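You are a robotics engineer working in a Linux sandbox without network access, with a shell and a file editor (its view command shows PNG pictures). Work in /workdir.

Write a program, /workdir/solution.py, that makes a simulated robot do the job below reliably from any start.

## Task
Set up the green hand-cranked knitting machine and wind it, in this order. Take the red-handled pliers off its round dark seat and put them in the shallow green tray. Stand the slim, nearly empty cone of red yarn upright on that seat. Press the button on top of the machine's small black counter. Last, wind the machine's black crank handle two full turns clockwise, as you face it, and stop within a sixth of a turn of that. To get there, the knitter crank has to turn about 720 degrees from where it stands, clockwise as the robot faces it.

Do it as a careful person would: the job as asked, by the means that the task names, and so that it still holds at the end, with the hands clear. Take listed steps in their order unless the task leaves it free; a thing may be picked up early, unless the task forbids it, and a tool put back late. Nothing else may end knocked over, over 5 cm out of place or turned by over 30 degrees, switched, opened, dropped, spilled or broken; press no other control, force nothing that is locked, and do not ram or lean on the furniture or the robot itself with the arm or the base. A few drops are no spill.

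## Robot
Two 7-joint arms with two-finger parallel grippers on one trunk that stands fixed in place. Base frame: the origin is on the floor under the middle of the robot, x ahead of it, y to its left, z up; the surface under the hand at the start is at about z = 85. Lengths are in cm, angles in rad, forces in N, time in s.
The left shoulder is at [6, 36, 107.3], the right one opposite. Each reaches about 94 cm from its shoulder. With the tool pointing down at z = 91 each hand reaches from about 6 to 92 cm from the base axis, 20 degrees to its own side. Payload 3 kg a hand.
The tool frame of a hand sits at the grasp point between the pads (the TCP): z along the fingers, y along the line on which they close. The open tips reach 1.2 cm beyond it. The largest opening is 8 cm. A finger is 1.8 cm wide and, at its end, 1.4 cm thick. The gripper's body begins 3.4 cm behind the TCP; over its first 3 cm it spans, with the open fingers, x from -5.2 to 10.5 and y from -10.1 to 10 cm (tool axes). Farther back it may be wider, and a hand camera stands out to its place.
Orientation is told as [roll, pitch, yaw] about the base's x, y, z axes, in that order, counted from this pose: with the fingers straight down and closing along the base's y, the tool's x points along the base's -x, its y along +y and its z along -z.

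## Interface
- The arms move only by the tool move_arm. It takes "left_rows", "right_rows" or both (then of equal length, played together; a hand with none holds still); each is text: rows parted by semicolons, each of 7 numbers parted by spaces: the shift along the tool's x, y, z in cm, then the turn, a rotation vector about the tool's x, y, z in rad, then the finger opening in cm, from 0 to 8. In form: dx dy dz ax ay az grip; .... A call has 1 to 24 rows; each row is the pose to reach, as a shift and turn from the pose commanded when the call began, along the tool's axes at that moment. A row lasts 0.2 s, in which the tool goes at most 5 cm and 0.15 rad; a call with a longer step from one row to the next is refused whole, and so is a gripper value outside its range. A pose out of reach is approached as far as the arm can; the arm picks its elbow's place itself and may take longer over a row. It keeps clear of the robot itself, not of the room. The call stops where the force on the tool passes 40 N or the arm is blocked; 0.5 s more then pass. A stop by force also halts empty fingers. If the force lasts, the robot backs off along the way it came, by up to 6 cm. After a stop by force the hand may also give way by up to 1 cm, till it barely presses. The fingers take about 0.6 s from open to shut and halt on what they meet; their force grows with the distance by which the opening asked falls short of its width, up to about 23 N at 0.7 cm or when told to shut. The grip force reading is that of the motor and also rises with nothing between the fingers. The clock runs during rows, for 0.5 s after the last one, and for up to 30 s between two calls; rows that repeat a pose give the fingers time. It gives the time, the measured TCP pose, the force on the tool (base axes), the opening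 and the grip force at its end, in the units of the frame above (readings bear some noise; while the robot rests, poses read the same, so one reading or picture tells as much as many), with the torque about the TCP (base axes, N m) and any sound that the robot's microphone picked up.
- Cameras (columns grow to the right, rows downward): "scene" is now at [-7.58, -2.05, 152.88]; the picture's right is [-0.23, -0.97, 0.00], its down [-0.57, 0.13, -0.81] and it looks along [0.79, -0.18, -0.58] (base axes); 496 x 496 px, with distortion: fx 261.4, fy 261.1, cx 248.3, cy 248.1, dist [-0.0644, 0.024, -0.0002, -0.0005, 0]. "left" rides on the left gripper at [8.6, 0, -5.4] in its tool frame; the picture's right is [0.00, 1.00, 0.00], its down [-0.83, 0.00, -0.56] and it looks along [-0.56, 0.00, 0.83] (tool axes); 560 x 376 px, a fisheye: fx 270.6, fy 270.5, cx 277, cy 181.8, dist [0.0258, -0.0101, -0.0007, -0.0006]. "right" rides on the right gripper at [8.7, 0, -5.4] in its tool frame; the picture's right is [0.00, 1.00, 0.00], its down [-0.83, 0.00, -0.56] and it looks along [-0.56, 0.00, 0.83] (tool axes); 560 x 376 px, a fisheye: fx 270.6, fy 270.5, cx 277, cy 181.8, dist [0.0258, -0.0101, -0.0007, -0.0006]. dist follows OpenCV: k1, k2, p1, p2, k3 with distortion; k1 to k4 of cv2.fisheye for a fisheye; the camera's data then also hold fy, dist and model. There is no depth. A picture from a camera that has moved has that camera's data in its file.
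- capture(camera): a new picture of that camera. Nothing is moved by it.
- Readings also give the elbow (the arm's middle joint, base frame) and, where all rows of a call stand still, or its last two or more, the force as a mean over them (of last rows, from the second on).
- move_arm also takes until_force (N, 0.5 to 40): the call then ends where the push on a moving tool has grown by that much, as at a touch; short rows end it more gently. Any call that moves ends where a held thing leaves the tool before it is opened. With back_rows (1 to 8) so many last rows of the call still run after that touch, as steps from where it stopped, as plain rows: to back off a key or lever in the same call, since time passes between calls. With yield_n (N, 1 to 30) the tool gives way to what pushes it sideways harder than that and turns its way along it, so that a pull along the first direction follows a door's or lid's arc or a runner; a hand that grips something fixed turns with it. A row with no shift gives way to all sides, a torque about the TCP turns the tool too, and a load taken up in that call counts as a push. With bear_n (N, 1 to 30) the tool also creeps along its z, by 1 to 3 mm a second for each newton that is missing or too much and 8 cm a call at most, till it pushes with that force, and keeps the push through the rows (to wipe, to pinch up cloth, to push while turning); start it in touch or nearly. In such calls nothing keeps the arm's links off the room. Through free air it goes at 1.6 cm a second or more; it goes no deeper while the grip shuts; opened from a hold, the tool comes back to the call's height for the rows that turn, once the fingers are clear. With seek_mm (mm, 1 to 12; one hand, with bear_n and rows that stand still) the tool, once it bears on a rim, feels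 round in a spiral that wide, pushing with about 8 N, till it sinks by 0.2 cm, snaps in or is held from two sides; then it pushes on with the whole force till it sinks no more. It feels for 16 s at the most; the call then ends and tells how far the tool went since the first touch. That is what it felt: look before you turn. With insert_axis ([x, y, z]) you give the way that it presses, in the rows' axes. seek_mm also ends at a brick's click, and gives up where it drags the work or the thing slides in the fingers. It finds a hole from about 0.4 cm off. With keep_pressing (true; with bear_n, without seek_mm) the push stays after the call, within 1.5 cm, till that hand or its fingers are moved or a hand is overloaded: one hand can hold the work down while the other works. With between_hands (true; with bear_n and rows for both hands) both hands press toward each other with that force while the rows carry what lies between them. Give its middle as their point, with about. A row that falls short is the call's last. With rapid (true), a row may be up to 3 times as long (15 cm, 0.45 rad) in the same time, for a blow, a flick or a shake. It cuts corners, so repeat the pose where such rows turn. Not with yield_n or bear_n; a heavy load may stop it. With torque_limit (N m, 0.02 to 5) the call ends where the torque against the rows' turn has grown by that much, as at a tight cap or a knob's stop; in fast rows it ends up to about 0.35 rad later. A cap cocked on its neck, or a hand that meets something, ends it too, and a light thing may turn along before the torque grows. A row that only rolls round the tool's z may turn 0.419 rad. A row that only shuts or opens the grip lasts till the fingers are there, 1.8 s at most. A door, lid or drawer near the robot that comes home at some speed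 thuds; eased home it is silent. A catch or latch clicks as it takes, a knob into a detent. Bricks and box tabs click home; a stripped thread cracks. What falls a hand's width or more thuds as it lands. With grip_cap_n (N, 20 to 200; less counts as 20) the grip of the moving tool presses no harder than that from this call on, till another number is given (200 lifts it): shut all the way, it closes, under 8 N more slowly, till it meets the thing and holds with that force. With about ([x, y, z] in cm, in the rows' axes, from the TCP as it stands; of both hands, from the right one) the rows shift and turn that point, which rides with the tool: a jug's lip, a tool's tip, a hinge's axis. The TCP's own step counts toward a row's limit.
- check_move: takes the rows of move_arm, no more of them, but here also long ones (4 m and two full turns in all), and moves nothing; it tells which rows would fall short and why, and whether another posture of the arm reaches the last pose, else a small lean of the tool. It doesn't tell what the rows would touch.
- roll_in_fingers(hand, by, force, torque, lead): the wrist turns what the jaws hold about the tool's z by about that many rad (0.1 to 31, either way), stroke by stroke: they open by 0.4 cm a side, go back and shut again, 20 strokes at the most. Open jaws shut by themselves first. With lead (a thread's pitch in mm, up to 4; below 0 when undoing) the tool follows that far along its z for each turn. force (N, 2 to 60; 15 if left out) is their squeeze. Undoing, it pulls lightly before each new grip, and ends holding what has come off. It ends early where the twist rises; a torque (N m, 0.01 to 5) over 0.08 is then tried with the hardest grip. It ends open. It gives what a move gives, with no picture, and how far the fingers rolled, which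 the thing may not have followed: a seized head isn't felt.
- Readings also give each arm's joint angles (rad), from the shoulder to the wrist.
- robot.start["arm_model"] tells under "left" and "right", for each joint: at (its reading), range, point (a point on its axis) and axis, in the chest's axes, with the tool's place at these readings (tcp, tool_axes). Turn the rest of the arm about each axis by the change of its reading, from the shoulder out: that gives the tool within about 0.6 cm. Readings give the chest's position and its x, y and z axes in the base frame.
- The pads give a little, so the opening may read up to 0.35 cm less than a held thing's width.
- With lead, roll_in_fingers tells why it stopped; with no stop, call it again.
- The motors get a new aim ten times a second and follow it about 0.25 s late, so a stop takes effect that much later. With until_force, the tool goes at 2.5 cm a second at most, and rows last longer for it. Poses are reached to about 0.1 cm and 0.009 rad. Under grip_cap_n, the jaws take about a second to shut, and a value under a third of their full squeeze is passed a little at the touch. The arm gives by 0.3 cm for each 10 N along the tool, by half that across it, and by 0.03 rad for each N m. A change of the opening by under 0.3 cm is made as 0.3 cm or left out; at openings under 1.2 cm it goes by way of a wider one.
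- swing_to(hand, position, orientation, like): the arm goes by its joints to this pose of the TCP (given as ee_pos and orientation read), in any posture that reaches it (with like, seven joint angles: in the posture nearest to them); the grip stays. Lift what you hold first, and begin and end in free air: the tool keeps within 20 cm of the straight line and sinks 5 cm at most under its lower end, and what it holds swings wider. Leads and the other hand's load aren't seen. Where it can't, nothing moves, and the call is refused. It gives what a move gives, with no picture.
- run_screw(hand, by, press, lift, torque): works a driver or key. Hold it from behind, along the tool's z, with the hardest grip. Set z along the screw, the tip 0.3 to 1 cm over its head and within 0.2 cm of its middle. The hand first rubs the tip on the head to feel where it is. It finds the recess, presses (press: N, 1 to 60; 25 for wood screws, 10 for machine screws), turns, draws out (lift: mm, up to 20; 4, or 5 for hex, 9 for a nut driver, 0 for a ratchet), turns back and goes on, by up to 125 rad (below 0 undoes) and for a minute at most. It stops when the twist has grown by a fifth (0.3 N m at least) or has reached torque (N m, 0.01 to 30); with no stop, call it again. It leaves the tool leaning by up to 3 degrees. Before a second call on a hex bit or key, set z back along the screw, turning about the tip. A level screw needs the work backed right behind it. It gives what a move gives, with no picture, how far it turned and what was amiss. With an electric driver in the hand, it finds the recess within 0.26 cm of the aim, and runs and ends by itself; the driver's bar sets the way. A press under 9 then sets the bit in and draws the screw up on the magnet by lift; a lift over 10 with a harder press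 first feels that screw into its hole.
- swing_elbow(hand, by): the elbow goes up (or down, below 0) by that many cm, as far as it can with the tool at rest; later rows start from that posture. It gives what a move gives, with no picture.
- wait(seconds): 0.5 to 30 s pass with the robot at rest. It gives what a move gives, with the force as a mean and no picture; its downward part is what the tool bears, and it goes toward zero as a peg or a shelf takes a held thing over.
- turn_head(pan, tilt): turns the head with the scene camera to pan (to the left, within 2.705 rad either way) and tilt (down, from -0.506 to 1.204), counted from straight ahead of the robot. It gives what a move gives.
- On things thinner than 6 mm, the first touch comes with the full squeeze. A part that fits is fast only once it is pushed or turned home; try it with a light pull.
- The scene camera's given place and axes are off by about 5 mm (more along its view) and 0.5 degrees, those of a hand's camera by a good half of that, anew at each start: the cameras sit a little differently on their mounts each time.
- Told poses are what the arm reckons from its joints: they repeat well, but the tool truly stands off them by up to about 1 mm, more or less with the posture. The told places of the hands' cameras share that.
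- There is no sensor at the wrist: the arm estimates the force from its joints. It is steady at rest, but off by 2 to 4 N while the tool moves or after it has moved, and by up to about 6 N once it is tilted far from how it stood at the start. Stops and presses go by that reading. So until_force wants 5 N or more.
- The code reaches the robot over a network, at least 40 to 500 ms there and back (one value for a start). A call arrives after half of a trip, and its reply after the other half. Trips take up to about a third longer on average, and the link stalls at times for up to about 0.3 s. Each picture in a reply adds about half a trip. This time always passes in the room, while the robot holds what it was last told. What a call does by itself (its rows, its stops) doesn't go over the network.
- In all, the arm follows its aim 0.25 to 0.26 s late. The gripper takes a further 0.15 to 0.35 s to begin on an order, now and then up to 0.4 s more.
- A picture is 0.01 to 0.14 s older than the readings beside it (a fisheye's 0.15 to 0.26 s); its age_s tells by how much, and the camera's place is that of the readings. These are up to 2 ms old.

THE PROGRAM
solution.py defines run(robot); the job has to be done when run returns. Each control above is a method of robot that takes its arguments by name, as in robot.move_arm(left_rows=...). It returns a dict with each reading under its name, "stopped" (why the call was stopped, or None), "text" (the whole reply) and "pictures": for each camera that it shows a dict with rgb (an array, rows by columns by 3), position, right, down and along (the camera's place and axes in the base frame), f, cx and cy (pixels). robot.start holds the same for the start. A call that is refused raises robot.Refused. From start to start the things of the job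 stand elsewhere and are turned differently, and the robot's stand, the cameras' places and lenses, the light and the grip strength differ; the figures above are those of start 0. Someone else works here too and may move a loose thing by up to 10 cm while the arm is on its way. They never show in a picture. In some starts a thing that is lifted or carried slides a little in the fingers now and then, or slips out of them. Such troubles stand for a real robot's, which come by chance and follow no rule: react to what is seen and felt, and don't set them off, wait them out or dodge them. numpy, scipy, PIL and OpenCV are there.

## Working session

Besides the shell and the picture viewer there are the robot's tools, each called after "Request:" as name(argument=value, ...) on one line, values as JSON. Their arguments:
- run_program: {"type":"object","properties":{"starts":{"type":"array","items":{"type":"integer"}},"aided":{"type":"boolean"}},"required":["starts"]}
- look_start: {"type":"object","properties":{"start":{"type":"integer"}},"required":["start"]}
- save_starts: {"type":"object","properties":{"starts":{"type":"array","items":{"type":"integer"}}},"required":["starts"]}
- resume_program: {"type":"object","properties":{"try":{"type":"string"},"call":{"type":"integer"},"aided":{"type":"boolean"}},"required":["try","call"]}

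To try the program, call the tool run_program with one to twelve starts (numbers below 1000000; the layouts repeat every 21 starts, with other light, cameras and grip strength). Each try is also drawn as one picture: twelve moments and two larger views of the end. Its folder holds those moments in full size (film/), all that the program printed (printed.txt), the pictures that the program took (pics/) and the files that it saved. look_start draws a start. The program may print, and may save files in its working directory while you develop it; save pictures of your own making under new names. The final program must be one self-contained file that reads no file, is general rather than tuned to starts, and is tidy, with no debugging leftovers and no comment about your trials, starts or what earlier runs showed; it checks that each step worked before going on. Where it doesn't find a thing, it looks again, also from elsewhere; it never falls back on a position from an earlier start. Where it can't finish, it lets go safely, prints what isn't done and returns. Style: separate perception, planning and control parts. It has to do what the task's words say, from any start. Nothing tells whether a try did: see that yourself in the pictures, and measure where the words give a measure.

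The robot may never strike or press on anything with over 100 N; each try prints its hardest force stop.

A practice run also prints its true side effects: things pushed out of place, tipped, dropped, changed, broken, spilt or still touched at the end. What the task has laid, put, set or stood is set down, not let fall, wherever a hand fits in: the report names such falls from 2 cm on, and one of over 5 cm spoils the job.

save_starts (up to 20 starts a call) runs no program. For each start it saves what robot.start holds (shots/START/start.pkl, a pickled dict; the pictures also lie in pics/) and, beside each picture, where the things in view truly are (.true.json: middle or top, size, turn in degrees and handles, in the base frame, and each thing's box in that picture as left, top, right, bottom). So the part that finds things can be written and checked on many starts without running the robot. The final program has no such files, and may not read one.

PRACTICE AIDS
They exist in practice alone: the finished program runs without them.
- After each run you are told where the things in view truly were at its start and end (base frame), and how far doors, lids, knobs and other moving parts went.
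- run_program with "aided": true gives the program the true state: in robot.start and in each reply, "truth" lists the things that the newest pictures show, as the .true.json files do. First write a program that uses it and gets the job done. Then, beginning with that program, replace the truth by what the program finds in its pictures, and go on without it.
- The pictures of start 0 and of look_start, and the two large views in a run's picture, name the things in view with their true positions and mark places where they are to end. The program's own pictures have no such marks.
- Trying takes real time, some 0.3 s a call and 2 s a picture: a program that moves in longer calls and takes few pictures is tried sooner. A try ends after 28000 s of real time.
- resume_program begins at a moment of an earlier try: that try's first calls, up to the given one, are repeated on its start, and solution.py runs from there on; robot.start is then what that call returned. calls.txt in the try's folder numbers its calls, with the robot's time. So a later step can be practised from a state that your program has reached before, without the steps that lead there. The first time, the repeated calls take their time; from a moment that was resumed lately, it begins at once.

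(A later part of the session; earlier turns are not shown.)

```bash
cd /workdir && cat src/e_job.py
```

```text
# =============================================================================
# The job
# =============================================================================

class Lookout:
    """Keeps the scene up to date, and moves head and hands to where they can see."""
    HEAD_AIMS = ((0.0, 0.72), (0.5, 0.72), (-0.5, 0.72), (0.0, 0.5), (0.0, 0.95))
    # Places in the machine's axes from which the hands' cameras cover the bench.
    SEARCH_SPOTS = ((-5, 0, 2), (-32, 22, 0), (-32, -8, 0), (-32, -38, 0), (0, 24, 0))

    def __init__(self, body, mover, scene):
        self.body, self.mover, self.scene = body, mover, scene
        self.forget_pliers()

    def forget_pliers(self):
        """The pliers may have moved: earlier pictures of them no longer count."""
        self.sightings, self.pliers_known = [], False

    def spot(self, name, view):
        """Look for the tray, cone or pliers in a picture; note its pose and tell whether that is now known."""
        scene = self.scene
        if name == "pliers":
            return self.spot_pliers(view)
        if name == "tray":
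            pose = scene.tray and find_tray(view, scene.tray) or find_tray(view)
        else:
            pose = find_cone(view, scene.machine, scene.cone)
        if pose:
            setattr(scene, name, pose)
        return pose is not None

    def spot_pliers(self, view):
        """Where the pliers may be propped up on something, it takes pictures from two places to know them."""
        scene = self.scene
        found = self.pliers_known and track_pliers(view, scene.pliers, scene.spread, scene.cone)
        if not found:
            found = find_pliers(view, scene.machine, scene.tray, scene.cone, scene.pliers)
            if found is None:
                return False
            others = [other for other in self.sightings if other.agrees(found)]
            self.sightings = others + [found] * (view.tool is not None)
            self.pliers_known = view.tool is not None and surely_level(found, scene.machine)
            others = sorted((other for other in others if other.parallax(found) > 0.2), key=found.parallax)
            if others and view.tool is not None and not self.pliers_known:
                found = fit_leaning_pliers([found, *others[-2:]], scene.machine, scene.tray)
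                self.pliers_known = found.convinces(0.52)
        scene.pliers, scene.spread = found.pose, found.spread
        return self.pliers_known

    def overviews(self):
        for pan, tilt in self.HEAD_AIMS:
            yield self.body.look_round(pan, tilt)

    def close_views(self, point, count=3, distance=28):
        """Pictures of a point by the hands' cameras, each from another place."""
        options = [(cost, hand, posture) for hand in HANDS
                   for cost, posture in self.mover.planner(hand).viewpoints(point, distance)]
        visited = []
        for _, hand, posture in sorted(options, key=lambda option: option[0]):
            eye = self.body.arms[hand].tool(posture)(CAMERA_PLACE)
            if len(visited) < count and all(np.linalg.norm(eye - place) > 8 for place in visited):
                visited.append(eye)
                if self.mover.go(hand, posture):
                    yield self.body.look(hand)

    def survey(self):
        """Find everything that the job needs, first from the head, then the machine from close by."""
        scene = self.scene
        for view in self.overviews():
            scene.machine = scene.machine or find_machine(view)
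            if scene.machine and all([getattr(scene, name) or self.spot(name, view) for name in ("cone", "tray")]):
                scene.crank = find_crank(view, scene.machine) or 0.0
                break
        if scene.machine is None:
            raise Unfinished("the knitting machine is not to be seen")
        self.search("cone")
        self.search("tray")
        for view in self.close_views(scene.machine((-3, -3, 2)), 4):
            if self.refine_machine(view):
                self.spot("pliers", view)
                break
        else:
            raise Unfinished("the machine's seat cannot be made out from close by")
        if not self.pliers_known:
            self.search("pliers")

    def refine_machine(self, view):
        scene = self.scene
        machine = refine_machine(view, scene.machine, cone_cover(scene.cone) + pliers_cover(scene.pliers))
        scene.machine = machine or scene.machine
        return machine is not None

    def tray_unmoved(self, view):
        """Whether a picture, even of a part of the tray only, agrees with its noted pose."""
        noted = self.scene.tray
        tray = find_tray(view, noted)
        return tray is not None and tray.distance(noted) < 2.0 and tray.angle(noted) < 0.12

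    def inspect(self, name):
        """Look from close by at the place where a thing was last."""
        pose = getattr(self.scene, name)
        point, distance = (pose(8 * Z), 30) if name == "cone" else (pose.p + 2 * Z, 28)
        return any(self.spot(name, view) for view in self.close_views(point, 3, distance))

    def search(self, name):
        """Find a thing: where it was last, then from the head, then all over the bench."""
        if getattr(self.scene, name) and self.inspect(name):
            return
        for hand in HANDS:
            self.mover.park(hand)
        sweep = (view for spot in self.SEARCH_SPOTS for view in self.close_views(self.scene.machine(spot), 1, 36))
        for view in itertools.chain(self.overviews(), sweep):
            before = getattr(self.scene, name)
            self.spot(name, view)
            if getattr(self.scene, name) is not before and self.inspect(name):
                return
        raise Unfinished(f"the {name} cannot be found")

    def crank(self, view, near):
        """Note the crank's angle, in the turn that is nearest to a given one; tell whether it was seen."""
        angle = find_crank(view, self.scene.machine)
        if angle is not None:
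            self.scene.crank = near + wrap(angle - near)
        return angle is not None


class Job:
    """The steps of the job. Each one checks its outcome, tries again, and raises Unfinished at last."""
    ATTEMPTS = 12
    WINDING = 4 * np.pi
    EMPTY = 0.6  # shut fingers that read less than this hold nothing

    def __init__(self, robot):
        self.scene, self.body = Scene(), Body(robot)
        self.mover = Mover(self.body, self.scene)
        self.lookout = Lookout(self.body, self.mover, self.scene)
        self.fallen = False  # whether the thing being moved was last let fall, not set down

    def steps(self):
        return [("look over the bench", self.prepare),
                ("put the pliers in the tray", lambda: self.bring(PLIERS)),
                ("stand the cone on the seat", lambda: self.bring(CONE)),
                ("press the counter's button", self.press_button),
                ("wind the crank two turns", self.wind),
                ("check that everything is still in place", self.check)]

    def prepare(self):
        self.mover.fold_arms()
        self.lookout.survey()

    # ---- pliers and cone

    def bring(self, cargo):
        """Set a thing down in its place, and see that it is there. One that falls into place is set down anew."""
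        self.fallen = False
        for attempt in range(self.ATTEMPTS):
            plan = self.plan_for(cargo, attempt)
            if plan is None:
                self.scene.snags = ()
            landed = plan is not None and self.handle(cargo, *plan)
            self.review(cargo, plan and plan[0], landed)
            if cargo.arrived(self.scene) and not (self.fallen and plan and attempt < self.ATTEMPTS - 1):
                return
        raise Unfinished(f"the {cargo.name} could not be put in place")

    def plan_for(self, cargo, attempt):
        """How to carry a thing to its place; where it offers no steady grip, it is first slid elsewhere."""
        plan = self.mover.best_plan(lambda planner: planner.transfer(cargo), attempt)
        steady = plan is not None and not plan[2].sag
        if cargo.arrived(self.scene):
            return plan if steady else None
        if plan is None or (attempt == 0 and not steady):
            plan = self.mover.best_plan(lambda planner: planner.drag(cargo), attempt) or plan
        return plan or self.mover.best_plan(lambda planner: planner.transfer(cargo, spare=-0.4), attempt)

    def review(self, cargo, hand, landed):
        """See where a thing is after a go at it; where that is not as expected, look more closely."""
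        lookout, scene = self.lookout, self.scene
        view = hand and self.body.look(hand)
        seen = view and lookout.spot(cargo.name, view) and landed == cargo.arrived(scene)
        if cargo is PLIERS and scene.pliers.distance(scene.tray) < 24:
            if not (seen and landed and lookout.tray_unmoved(view)):
                lookout.search("tray")
        if not seen:
            lookout.search(cargo.name)

    def handle(self, cargo, hand, posture, grip, slide=None):
        """Take a thing and carry it, or slide it along a path; tells whether it was set down in its place."""
        body, landed = self.body, False
        body.set_fingers(hand, OPEN)
        if not self.mover.go(hand, posture):
            return False
        if self.grasp(hand, cargo, grip):
            if slide:
                body.follow(hand, [body.tool(hand) * pose for pose in slide])
            elif self.holds(hand, grip):
                landed, grip = self.carry(hand, cargo, grip)
                if not landed and body.held_width(hand) > self.EMPTY:
                    body.lower(hand, self.resting_under(hand, grip) * grip.hold)
                self.fallen = body.held_width(hand) < self.EMPTY
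            setattr(self.scene, cargo.name, self.resting_under(hand, grip))
        self.let_go(hand, cargo, grip)
        return landed and not self.fallen

    def grasp(self, hand, cargo, grip):
        """Come at a thing in stages, looking at each, and shut the fingers; False if it is not as planned."""
        body = self.body
        tool = getattr(self.scene, cargo.name) * grip.reach
        for stage in range(2):
            body.reach(hand, cargo.stations(tool)[stage])
            view = body.look(hand)
            if stage and cargo is PLIERS and not view.shows(self.scene.pliers(PLIERS.HANDLES)):
                break
            if not self.lookout.spot(cargo.name, view):
                return False
            expected, tool = tool, getattr(self.scene, cargo.name) * grip.reach
            if tool.distance(expected) > 2.0 or tool.angle(expected) > 0.2:
                return False
        self.lookout.forget_pliers()
        body.set_fingers(hand, grip.opening)
        near = tool.backed(1.0)
        body.follow(hand, line(body.tool(hand), near, 0.5) + line(near, tool, 0.2), until_force=7)
        if body.tool(hand).distance(tool) > cargo.leeway:
            if cargo is PLIERS:
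                tips = np.array([(0, side * (grip.opening / 2 + 0.7), FINGER_REACH + 0.4, 0.4) for side in (1, -1)])
                self.scene.snags += (along([body.tool(hand)], tips)[0],)
            return False
        self.scene.snags = ()
        body.close_on(hand, grip.width)
        return body.held_width(hand) > self.EMPTY

    def holds(self, hand, grip):
        width = self.body.held_width(hand)
        return width > self.EMPTY and abs(width - grip.width) < 1.2

    def carry(self, hand, cargo, grip):
        """Take what the hand holds to its place and set it down; gives whether it got there, and the grip."""
        body = self.body
        for attempt in range(6):
            planner = self.mover.planner(hand, attempt)
            legs = planner.delivery(cargo, grip, body.tool(hand))
            if legs is None:
                if not self.hoist(hand, cargo, grip, planner):
                    break
            elif cargo is PLIERS:
                if not (body.follow(hand, legs[0]) and body.follow(hand, legs[1]) and self.holds(hand, grip)):
                    break
                if self.land_pliers(hand, legs[2][-1]):
                    return True, grip
                if not (self.holds(hand, grip) and self.sight_tray(hand)):
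                    break
            else:
                across, grip = self.convey_cone(hand, grip, *legs[:2])
                if not self.holds(hand, grip):
                    break
                if across:
                    body.lower(hand, legs[2][-1])
                    return True, grip
        return False, grip

    def land_pliers(self, hand, tool):
        """Lower the pliers into the tray, if that is where it was; tells whether they got down to its floor."""
        if not self.lookout.tray_unmoved(self.body.look(hand)):
            return False
        self.body.lower(hand, tool)
        return self.body.tool(hand).p[2] < tool.p[2] + 1.3

    def sight_tray(self, hand):
        """Find the tray anew from higher up, with the pliers in hand; tells whether it was seen."""
        for height in (17, 25):
            self.mover.rise(hand, BENCH_Z + height - self.body.tool(hand).p[2])
            if self.lookout.spot("tray", self.body.look(hand)):
                return True
        return any(self.lookout.spot("tray", view) for view in self.lookout.overviews())

    def convey_cone(self, hand, grip, up, across):
        """Carry the cone in short stretches, for as long as it stays put between the fingers.

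        Gives whether it went all the way, and the grip as it is now.
        """
        body = self.body
        width = body.held_width(hand)
        for stretch in [up] + [across[i:i + 4] for i in range(0, len(across), 4)]:
            went = body.follow(hand, stretch)
            if body.held_width(hand) < self.EMPTY:
                return False, grip
            view = body.look(hand)
            assumed = view.tool * grip.hold.inverse()
            cone = find_held_cone(view, assumed) or assumed.backed((width - view.gap) / CONE_TAPER)
            if not went or cone.distance(assumed) > 1.2:
                return False, replace(grip, hold=cone.inverse() * view.tool)
        return True, grip

    def hoist(self, hand, cargo, grip, planner):
        """Swing a thing to over its place, where the arm cannot go there on a level path."""
        landings = planner.landings(cargo, grip, self.body.tool(hand))
        if not landings:
            return False
        self.mover.rise(hand, 10)
        return (self.holds(hand, grip) and self.mover.travel(hand, landings[0][2], grip.load, (cargo.name,))
                and self.holds(hand, grip))

    def resting_under(self, hand, grip):
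        """The pose that the thing in hand has once it is lowered straight onto what is under it."""
        pose = self.body.tool(hand) * grip.hold.inverse()
        spheres = carried(grip.shape, pose.p, pose.R)
        level = surface_under(pose.p, self.scene.machine, self.scene.tray)
        return pose.moved((level - (spheres[:, 2] - spheres[:, 3]).min()) * Z)

    def let_go(self, hand, cargo, grip):
        """Open and withdraw; fingers that have lost the thing withdraw first, so as not to stir it."""
        body = self.body
        if body.opening[hand] == 0 and body.gap(hand) > self.EMPTY:
            body.set_fingers(hand, grip.release)
        way_out = cargo.approach(body.tool(hand))[-2::-1]
        if self.mover.planner(hand).room(cargo.name).clearance(along(way_out, HAND_SPHERES)).min() > 0:
            body.follow(hand, way_out)
        else:
            self.mover.rise(hand, 10)
        body.set_fingers(hand, OPEN)

    # ---- button

    def press_button(self):
        body, planned = self.body, self.scene.machine(BUTTON)
        for attempt in range(4):
            plan = self.mover.best_plan(lambda planner: planner.press(planned), attempt)
            if plan is None:
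                continue
            hand, posture, tool = plan
            body.set_fingers(hand, OPEN)
            if not self.mover.go(hand, posture):
                continue
            body.reach(hand, tool.moved(9 * Z))
            button = find_button(body.look(hand), self.scene.machine)
            if button is not None:
                tool = tool.moved((button - planned) / 2)
            body.set_fingers(hand, 0.0)
            body.reach(hand, tool.moved(0.6 * Z), 1.5, until_force=8)
            clicked = body.push_down(hand, 1.8, 30)
            body.reach(hand, tool.moved(9 * Z))
            if clicked:
                return
        raise Unfinished("the button did not click")

    # ---- crank

    def wind(self):
        body, scene, goal = self.body, self.scene, None
        for attempt in range(self.ATTEMPTS):
            remaining = self.WINDING if goal is None else goal - scene.crank
            for span in remaining / np.array([1, 2, 4]):
                if plan := self.mover.best_plan(lambda planner: planner.winding(scene.crank, span), attempt):
                    break
            else:
                continue
            hand, posture, fork = plan
            body.set_fingers(hand, Fork.GAP)
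            if not self.mover.go(hand, posture):
                continue
            expected = scene.crank
            body.reach(hand, fork.waiting(expected))
            if not self.lookout.crank(body.look(hand), expected):
                continue
            if goal is None:
                goal = scene.crank + self.WINDING
            if abs(scene.crank - expected) < 0.3:
                self.turn_crank(hand, fork, goal if span == remaining else scene.crank + span)
            if goal - scene.crank < 0.35:
                return
        raise Unfinished("the crank could not be wound all the way")

    def turn_crank(self, hand, fork, stop):
        """Wind toward an angle, stroke by stroke, for as long as the handle is seen to come along."""
        body, scene = self.body, self.scene
        if body.follow(hand, fork.entry(scene.crank), until_force=8):
            for start, end in fork.strokes(scene.crank, stop):
                if body.follow(hand, fork.reset(body.tool(hand), start, end)):
                    body.follow(hand, fork.stroke(start, end))
                scene.crank = (start + end) / 2
                if not self.lookout.crank(body.look(hand), scene.crank) or abs(scene.crank - end) > 0.3:
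                    break
        body.follow(hand, fork.exit(body.tool(hand)))
        self.lookout.crank(body.look(hand), scene.crank)

    # ---- the end

    def check(self):
        """Look the bench over once more, and put back what has left its place."""
        for cargo in (PLIERS, CONE):
            self.clear_hands()
            put = getattr(self.scene, cargo.name)
            view = self.body.look_round(bearing(put.p), 0.72)
            self.lookout.spot(cargo.name, view)
            if getattr(self.scene, cargo.name).distance(put) > 4:
                self.lookout.search(cargo.name)
                if not cargo.arrived(self.scene):
                    self.bring(cargo)

    def clear_hands(self):
        """Set down whatever a hand still holds, and park both arms."""
        body = self.body
        for hand in HANDS:
            if body.opening[hand] == 0 and body.gap(hand) > self.EMPTY:
                tool = body.tool(hand)
                body.lower(hand, tool.moved((BENCH_Z + 2 - tool.p[2]) * Z))
                body.set_fingers(hand, OPEN)
                self.mover.rise(hand, 12)
            self.mover.park(hand)


def run(robot):
    job = Job(robot)
    steps = job.steps()
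    for number, (_, step) in enumerate(steps):
        try:
            step()
        except (Unfinished, robot.Refused) as reason:
            print(f"Stopped: {reason}. Not done: " + "; ".join(name for name, _ in steps[number:]) + ".")
            break
    if job.scene.machine is not None:
        job.clear_hands()
```

```bash
cd /workdir && cat src/d_control.py; cat dev/res.py; cat dev/x.py; cat dev/dbg.py; cat dev/drop_pliers.py
```

```text
# =============================================================================
# Control: readings, pictures and elementary moves
# =============================================================================

class Unfinished(Exception):
    """A step that cannot be done."""


class Body:
    """The robot, with its latest readings."""
    MOST_ROWS = 24

    def __init__(self, robot):
        self.robot, self.state = robot, robot.start
        self.arms = {hand: Arm(hand, robot.start["arm_model"][hand], robot.start["chest position"])
                     for hand in HANDS}
        self.opening = {hand: float(np.clip(round(self.gap(hand), 1), 0, OPEN)) for hand in HANDS}

    def tool(self, hand):
        axes = Rotation.from_euler("xyz", self.state[hand + "_orientation"]).as_matrix()
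        return Pose(self.state[hand + "_ee_pos"], axes @ FINGERS_DOWN)

    def posture(self, hand):
        return np.array(self.state[hand + "_joint angles"])

    def gap(self, hand):
        return self.state[hand + "_finger_gap"]

    def force(self, hand):
        return np.array(self.state[hand + "_wrist_force"])

    def held_width(self, hand):
        """The width of what the shut fingers hold, once they press on it; about zero if they are empty."""
        for _ in range(3):
            if self.state[hand + "_finger_force"] < 8:
                self.state = self.robot.wait(seconds=0.6)
        return self.gap(hand)

    def look(self, hand):
        return View(self.robot.capture(camera=hand)["pictures"][hand], self.tool(hand), self.gap(hand))

    def look_round(self, pan, tilt):
        self.state = self.robot.turn_head(pan=float(pan), tilt=float(tilt))
        return View(self.robot.capture(camera="scene")["pictures"]["scene"])

    def follow(self, hand, path, **options):
        """Move the tool through poses, one a row; tells whether nothing stopped it."""
        path = list(path)
        while path:
            origin = self.tool(hand)
            path = line(origin, path[0], 4.5, 0.14) + path[1:]
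            poses, path = path[:self.MOST_ROWS], path[self.MOST_ROWS:]
            rows = [(*origin.local(pose.p), *rotvec(origin.R.T @ pose.R), self.opening[hand]) for pose in poses]
            if not self._play(hand, rows, **options):
                return False
        return True

    def reach(self, hand, pose, step=2.0, **options):
        return self.follow(hand, line(self.tool(hand), pose, step), **options)

    def set_fingers(self, hand, opening):
        if opening != self.opening[hand]:
            self.opening[hand] = opening
            self._play(hand, [(0, 0, 0, 0, 0, 0, opening)] * 2)

    def close_on(self, hand, width):
        """Shut the fingers on a thing of about this width, slowly, so that it can settle between them."""
        openings = np.arange(self.opening[hand], width - 0.4, -0.35)
        self._play(hand, [(0, 0, 0, 0, 0, 0, opening) for opening in openings])
        self.set_fingers(hand, 0.0)

    def lower(self, hand, pose):
        """Bring what the hand holds down to a pose or a little beyond, till it rests on something."""
        self.reach(hand, pose.moved(0.8 * Z), 1.0, until_force=7)
        lowest, height = pose.moved(-1.5 * Z), np.inf
        while lowest.p[2] + 0.2 < self.tool(hand).p[2] < height - 0.15:
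            height = self.tool(hand).p[2]
            self.reach(hand, lowest, 0.2, until_force=5)

    def push_down(self, hand, depth, most_force):
        """Press down in small steps, to the stop after a click; tells whether there was a click."""
        rest, clicked = self.force(hand), False
        step = (*self.tool(hand).R.T @ (-0.2 * Z), 0, 0, 0, self.opening[hand])
        for _ in range(round(depth / 0.2)):
            self._play(hand, [step])
            clicked |= "click" in str(self.state.get("heard"))
            if self.force(hand)[2] - rest[2] > (10 if clicked else most_force):
                break
        return clicked

    def _play(self, hand, rows, **options):
        text = "; ".join(" ".join(f"{value:.4f}" for value in row) for row in rows)
        self.state = self.robot.move_arm(**{hand + "_rows": text}, **options)
        return not self.state["stopped"]

    def swing(self, hand, postures):
        """Go by the joints through postures, in short hops; tells whether the arm got there."""
        for goal in postures:
            start = self.posture(hand)
            hops = int(np.abs(goal - start)[:6].max() / 0.9) + 1
            for share in np.arange(1, hops + 1) / hops:
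                posture = start + share * (goal - start)
                tool = self.arms[hand].tool(posture)
                try:
                    self.state = self.robot.swing_to(
                        hand=hand, position=tool.p.tolist(), like=posture.tolist(),
                        orientation=Rotation.from_matrix(tool.R @ FINGERS_DOWN).as_euler("xyz").tolist())
                except self.robot.Refused:
                    continue
                if self.state["stopped"]:
                    return False
            if self.tool(hand).distance(self.arms[hand].tool(goal)) > 3:
                return False
        return True


class Mover:
    """Takes the arms from place to place; while one works, the other is parked."""

    def __init__(self, body, scene):
        self.body, self.scene = body, scene

    def planner(self, hand, attempt=0):
        other_arm = self.body.arms[OTHER[hand]].spheres(PARKED, HAND_SPHERES)
        return Planner(self.body.arms[hand], self.body.posture(hand), self.scene, other_arm, attempt)

    def best_plan(self, plan_with, attempt):
        """The cheaper of the two arms' plans as (hand, *plan), without its cost; or None."""
        plans = [(plan[0], hand, *plan[1:]) for hand in HANDS if (plan := plan_with(self.planner(hand, attempt)))]
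        return min(plans, key=lambda plan: plan[0])[1:] if plans else None

    def fold_arms(self):
        """Park both arms before anything is known of the bench: first inward, then aside."""
        for hand in HANDS:
            folded = self.body.posture(hand)
            folded[1::2] = PARKED[1::2]
            self.body.swing(hand, [folded, PARKED])

    def park(self, hand):
        return np.abs(self.body.posture(hand) - PARKED).max() < 0.35 or self.travel(hand, PARKED)

    def go(self, hand, posture):
        return self.park(OTHER[hand]) and self.travel(hand, posture)

    def travel(self, hand, posture, load=None, without=()):
        for attempt in range(3):
            stops = self.planner(hand, attempt).swing(posture, self.body.opening[hand], load, without)
            if stops and self.body.swing(hand, stops):
                return True
            self.rise(hand, 6)
        return False

    def rise(self, hand, height):
        """Lift the hand, straight up or up and back, whichever is freer."""
        tool, room = self.body.tool(hand), self.planner(hand).room()
        ways = [line(tool, tool.backed(back).moved(height * Z)) for back in (0, height / 2)]
        self.body.follow(hand, max(ways, key=lambda way: min(room.clearance(along(way, HAND_SPHERES)).min(), 1.0)))


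# ---- development only: go on from the middle of a try ----
def resumed(robot):
    spy = _Spy(robot); spy.start = dict(robot.wait(seconds=0.5)); spy.start.setdefault('arm_model', {'left': {'range': [[-2.86234, 2.86234], [-1.72788, 1.72788], [-2.86234, 2.86234], [0.10472, 3.03687], [-2.86234, 2.86234], [-0.57596, 3.12414], [-3.64774, 2.07694]], 'point': [[6.0, 36.0, 0.0], [6.0, 36.0, 0.0], [-1.22, 38.16, 30.69], [6.0, 34.68, 32.63], [41.51, 17.94, 33.58], [41.51, 17.94, 33.58], [49.5, 14.25, 22.88]], 'axis': [[0.0, 0.0, -1.0], [0.2866, 0.958, 0.0], [0.2286, -0.0684, -0.9711], [0.4254, 0.9043, 0.0365], [-0.8919, 0.4121, 0.1862], [0.4195, 0.9078, 0.0002], [0.0001, -0.0002, 1.0]]}, 'right': {'range': [[-2.86234, 2.86234], [-1.72788, 1.72788], [-2.86234, 2.86234], [0.10472, 3.03687], [-2.86234, 2.86234], [-0.57596, 3.12414], [-3.64774, 2.07694]], 'point': [[6.0, -36.0, 0.0], [6.0, -36.0, 0.0], [-6.34, -37.01, 29.07], [1.25, -36.81, 32.3], [40.38, -35.47, 35.34], [40.38, -35.47, 35.34], [49.17, -35.13, 24.63]], 'axis': [[0.0, 0.0, 1.0], [-0.0819, 0.9966, 0.0], [-0.3905, -0.0321, 0.92], [-0.0357, 0.9992, 0.0197], [0.9903, 0.038, -0.1339], [-0.0383, 0.9993, 0.0001], [-0.0004, 0.0001, -1.0]]}}); spy.start.setdefault('chest position', [0, 0, 107.32])
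    job = Job(spy); scene = job.scene
    for hand in HANDS:
        if job.body.tool(hand).p[2] < 112: job.body.reach(hand, job.body.tool(hand).moved(15 * Z))
    job.prepare()
    return job


def run(robot):
    job = resumed(robot); scene = job.scene
    print('@seen', _ps(scene.pliers), round(scene.spread, 2), 'true', _TRUE['pliers'])
    hand, posture, grip = job.plan_for(PLIERS, 1)[:3]
    job.handle(PLIERS, hand, posture, grip); job.review(PLIERS, hand, False)
    print('@seen', _ps(scene.pliers), round(scene.spread, 2), 'true', _TRUE['pliers'])


# ---- development only ----
import time as _time
np.set_printoptions(precision=2, suppress=True, linewidth=200)
import builtins as _b
_log = open('log.txt', 'w'); _TRUE = {}
def print(*a):
    _b.print(*a, file=_log, flush=True)
    t = ' '.join(map(str, a))
    if t.startswith('Stopped') or t.startswith('@'): _b.print(t[:160], end=' | ')
    elif 'REFUSED' in t: _b.print('REFUSED', end=' | ')
    elif 'STOP' in t and 'as much as was asked' not in t: _b.print(t.split()[0], 'LOST' if 'left the tool' in t else t[t.index('STOP'):][:90], end=' | ')
    elif t.split()[0] in ('hoist', 'rise') or (t.split()[0] in ('grasp', 'carry') and 'False' in t): _b.print(t.split('(')[0].replace('-> None', ''), end='| ')
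class _Spy:
    def __init__(s, r): s.r, s.start, s.Refused, s.n, s.hand, s.last = r, r.start, r.Refused, 0, 'left', _TRUE
    def __getattr__(s, name):
        f = getattr(s.r, name)
        def call(**kw):
            try: t = f(**kw)
            except s.Refused as e:
                print('   REFUSED', name, str(e)[:200], kw.get('position'), kw.get('like')); raise
            s.n += 1
            h = kw.get('hand') or ('left' if 'left_rows' in kw else 'right' if 'right_rows' in kw else s.hand); s.hand = h
            if name == 'capture':
                print(f'   #{s.n} capture', kw['camera'])
                for x in t.get('truth', []):
                    if x['name'] in ('pliers', 'nearly empty cone', 'passed sample tray') and 'centre' in x and s.last.get(x['name']) != (v := (x['centre'], x.get('yaw'), x.get('tilt'))):
                        s.last[x['name']] = v; print('      true', x['name'], *v)
            else:
                rows = kw.get(h + '_rows', '')
                print(f"   #{s.n} {name} {h[0]} n={rows.count(';') + 1} t={t['time']} p={t[h + '_ee_pos']} o={t[h + '_orientation']} F={t[h + '_wrist_force']} gap={t[h + '_finger_gap']}/{t[h + '_finger_force']}"
                      + (f" q={np.array(t[h + '_joint angles'])} d={np.abs(np.array(t[h + '_joint angles']) - kw['like']).max():.2f}" if name == 'swing_to' else '')
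                      + (f" STOP {t['stopped']}" if t['stopped'] else '')
                      + ''.join(f' {k}={v}' for k, v in t.items() if 'sound' in k or 'heard' in k))
            return t
        return call
_run = run
def run(robot): _run(_Spy(robot))
def _wrap(cls, name, show=lambda s, r: r):
    f = getattr(cls, name)
    def g(*a, **k):
        t = _time.process_time(); r = f(*a, **k)
        print(f'{name}', *[x if isinstance(x, (str, int, float)) else getattr(x, 'name', '') for x in a[1:]], '->', show(a[0], r), f'({_time.process_time() - t:.1f}s)')
        return r
    setattr(cls, name, g)
def _ps(p): return None if p is None else f'{p.p} rpy {np.degrees(Rotation.from_matrix(p.R).as_euler("xyz")).round()}'
def _cs(c): return f'mid {c(8.7 * Z)} tilt {np.degrees(np.arccos(min(c.R[2, 2], 1))):.0f} to {np.degrees(bearing(c.R[:, 2])):.0f}'
def _gs(x): return f'grip {x.hold.p} op {x.opening:.1f} w {x.width:.1f}' if isinstance(x, Grip) else (x.droop, x.swivel) if isinstance(x, Fork) else type(x).__name__
_spot = Lookout.spot
def _sp(s, name, *a):
    b = getattr(s.scene, name); r = _spot(s, name, *a); p = getattr(s.scene, name)
    print('spot', name, r, None if p is b else _cs(p) if name == 'cone' else _ps(p), f'spread {s.scene.spread:.2f}' if name == 'pliers' else ''); return r
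Lookout.spot = _sp
_wrap(Lookout, 'refine_machine', lambda s, r: (r, _ps(s.scene.machine)))
_wrap(Lookout, 'crank', lambda s, r: (r, round(float(np.degrees(s.scene.crank)))))
_wrap(Lookout, 'search')
_wrap(Mover, 'best_plan', lambda s, r: r and (r[0], r[1], [_gs(x) for x in r[2:]]))
for _n in ('grasp', 'hoist', 'let_go', 'press_button', 'wind', 'check', 'land_pliers'): _wrap(Job, _n)
_wrap(Job, 'convey_cone', lambda s, r: r[0])
_wrap(Job, 'carry', lambda s, r: r[0])
_wrap(Mover, 'rise')
_fb = find_button
def find_button(v, m):
    r = _fb(v, m); print('button', r, m(BUTTON)); return r
_fh = find_held_cone
def find_held_cone(v, g):
    r = _fh(v, g); print('held cone', r and _cs(r), 'assumed', _cs(g)); return r
_wrap(Lookout, 'tray_unmoved')


# ---- development only: recovery drill for dropped pliers ----
def run(robot):
    job = Job(_Spy(robot)); body, scene = job.body, job.scene
    rng = np.random.default_rng(int(abs(robot.start['pictures']['scene']['f']) * 1000) + int(robot.start['pictures']['scene']['rgb'].sum()))
    count = [0]; h = job.handle
    def handle(cargo, hand, posture, grip, slide=None):
        count[0] += 1; count.append(('drag' if slide else '') + f'{grip.hold.p[0]:.0f}/{grip.opening:.0f}'); return h(cargo, hand, posture, grip, slide)
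    job.handle = handle
    job.prepare(); job.bring(PLIERS)
    for k in range(4):
        plan = job.plan_for(PLIERS, 1)
        if plan is None: print('@no re-pick'); break
        hand, posture, grip = plan
        job.mover.go(hand, posture)
        if not job.grasp(hand, PLIERS, grip): job.let_go(hand, PLIERS, grip); job.review(PLIERS, hand, False); continue
        top = body.tool(hand).moved(6.7 * Z); body.reach(hand, top)
        room = job.mover.planner(hand).room('pliers')
        for _ in range(200):
            way = turn(2, rng.uniform(-1.2, 1.2)) @ unit((scene.machine.p - top.p) * (1, 1, 0))
            end = Pose(top.p + rng.uniform(5, 17) * way, turn(2, rng.uniform(-0.9, 0.9)) @ top.R)
            path = line(top, end) + [end.moved(-2 * way * i) for i in (1, 2)]
            if room.clearance(along(path, np.vstack([grip.load, HAND_SPHERES]))).min() > 2 and job.mover.planner(hand).can_follow(path, 'pliers'): break
        else: print('@no drop site'); end = top
        body.reach(hand, end.moved(2 * way)); o = body.tool(hand)
        body._play(hand, [(*o.local(o.p - way * d), 0, 0, 0, g) for d, g in ((1.5, 6.5), (3, 6.5), (4.5, 6.5), (6, 6.5), (6, 0), (6, 0), (6, 0))])
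        body.held_width(hand); scene.pliers = job.resting_under(hand, grip); job.let_go(hand, PLIERS, grip)
        count[:] = [0]; t0 = body.state['time']
        try:
            job.review(PLIERS, hand, False); tr = _TRUE['pliers']
            print(f'@drop {k} n{body.robot.n} at {scene.tray.local(tr[0]).round(0)} tilt {tr[2]} spr {scene.spread:.2f}')
            job.plan_for = lambda c, a: Job.plan_for(job, c, a + 1)
            job.bring(PLIERS)
            print(f'@ok {" ".join(count[1:])} {scene.tray.local(_TRUE["pliers"][0]).round(1)} t{_TRUE["pliers"][2]}')
        except Unfinished as e:
            print(f'@FAIL {" ".join(count[1:])} {e}'); break
    job.clear_hands()
```

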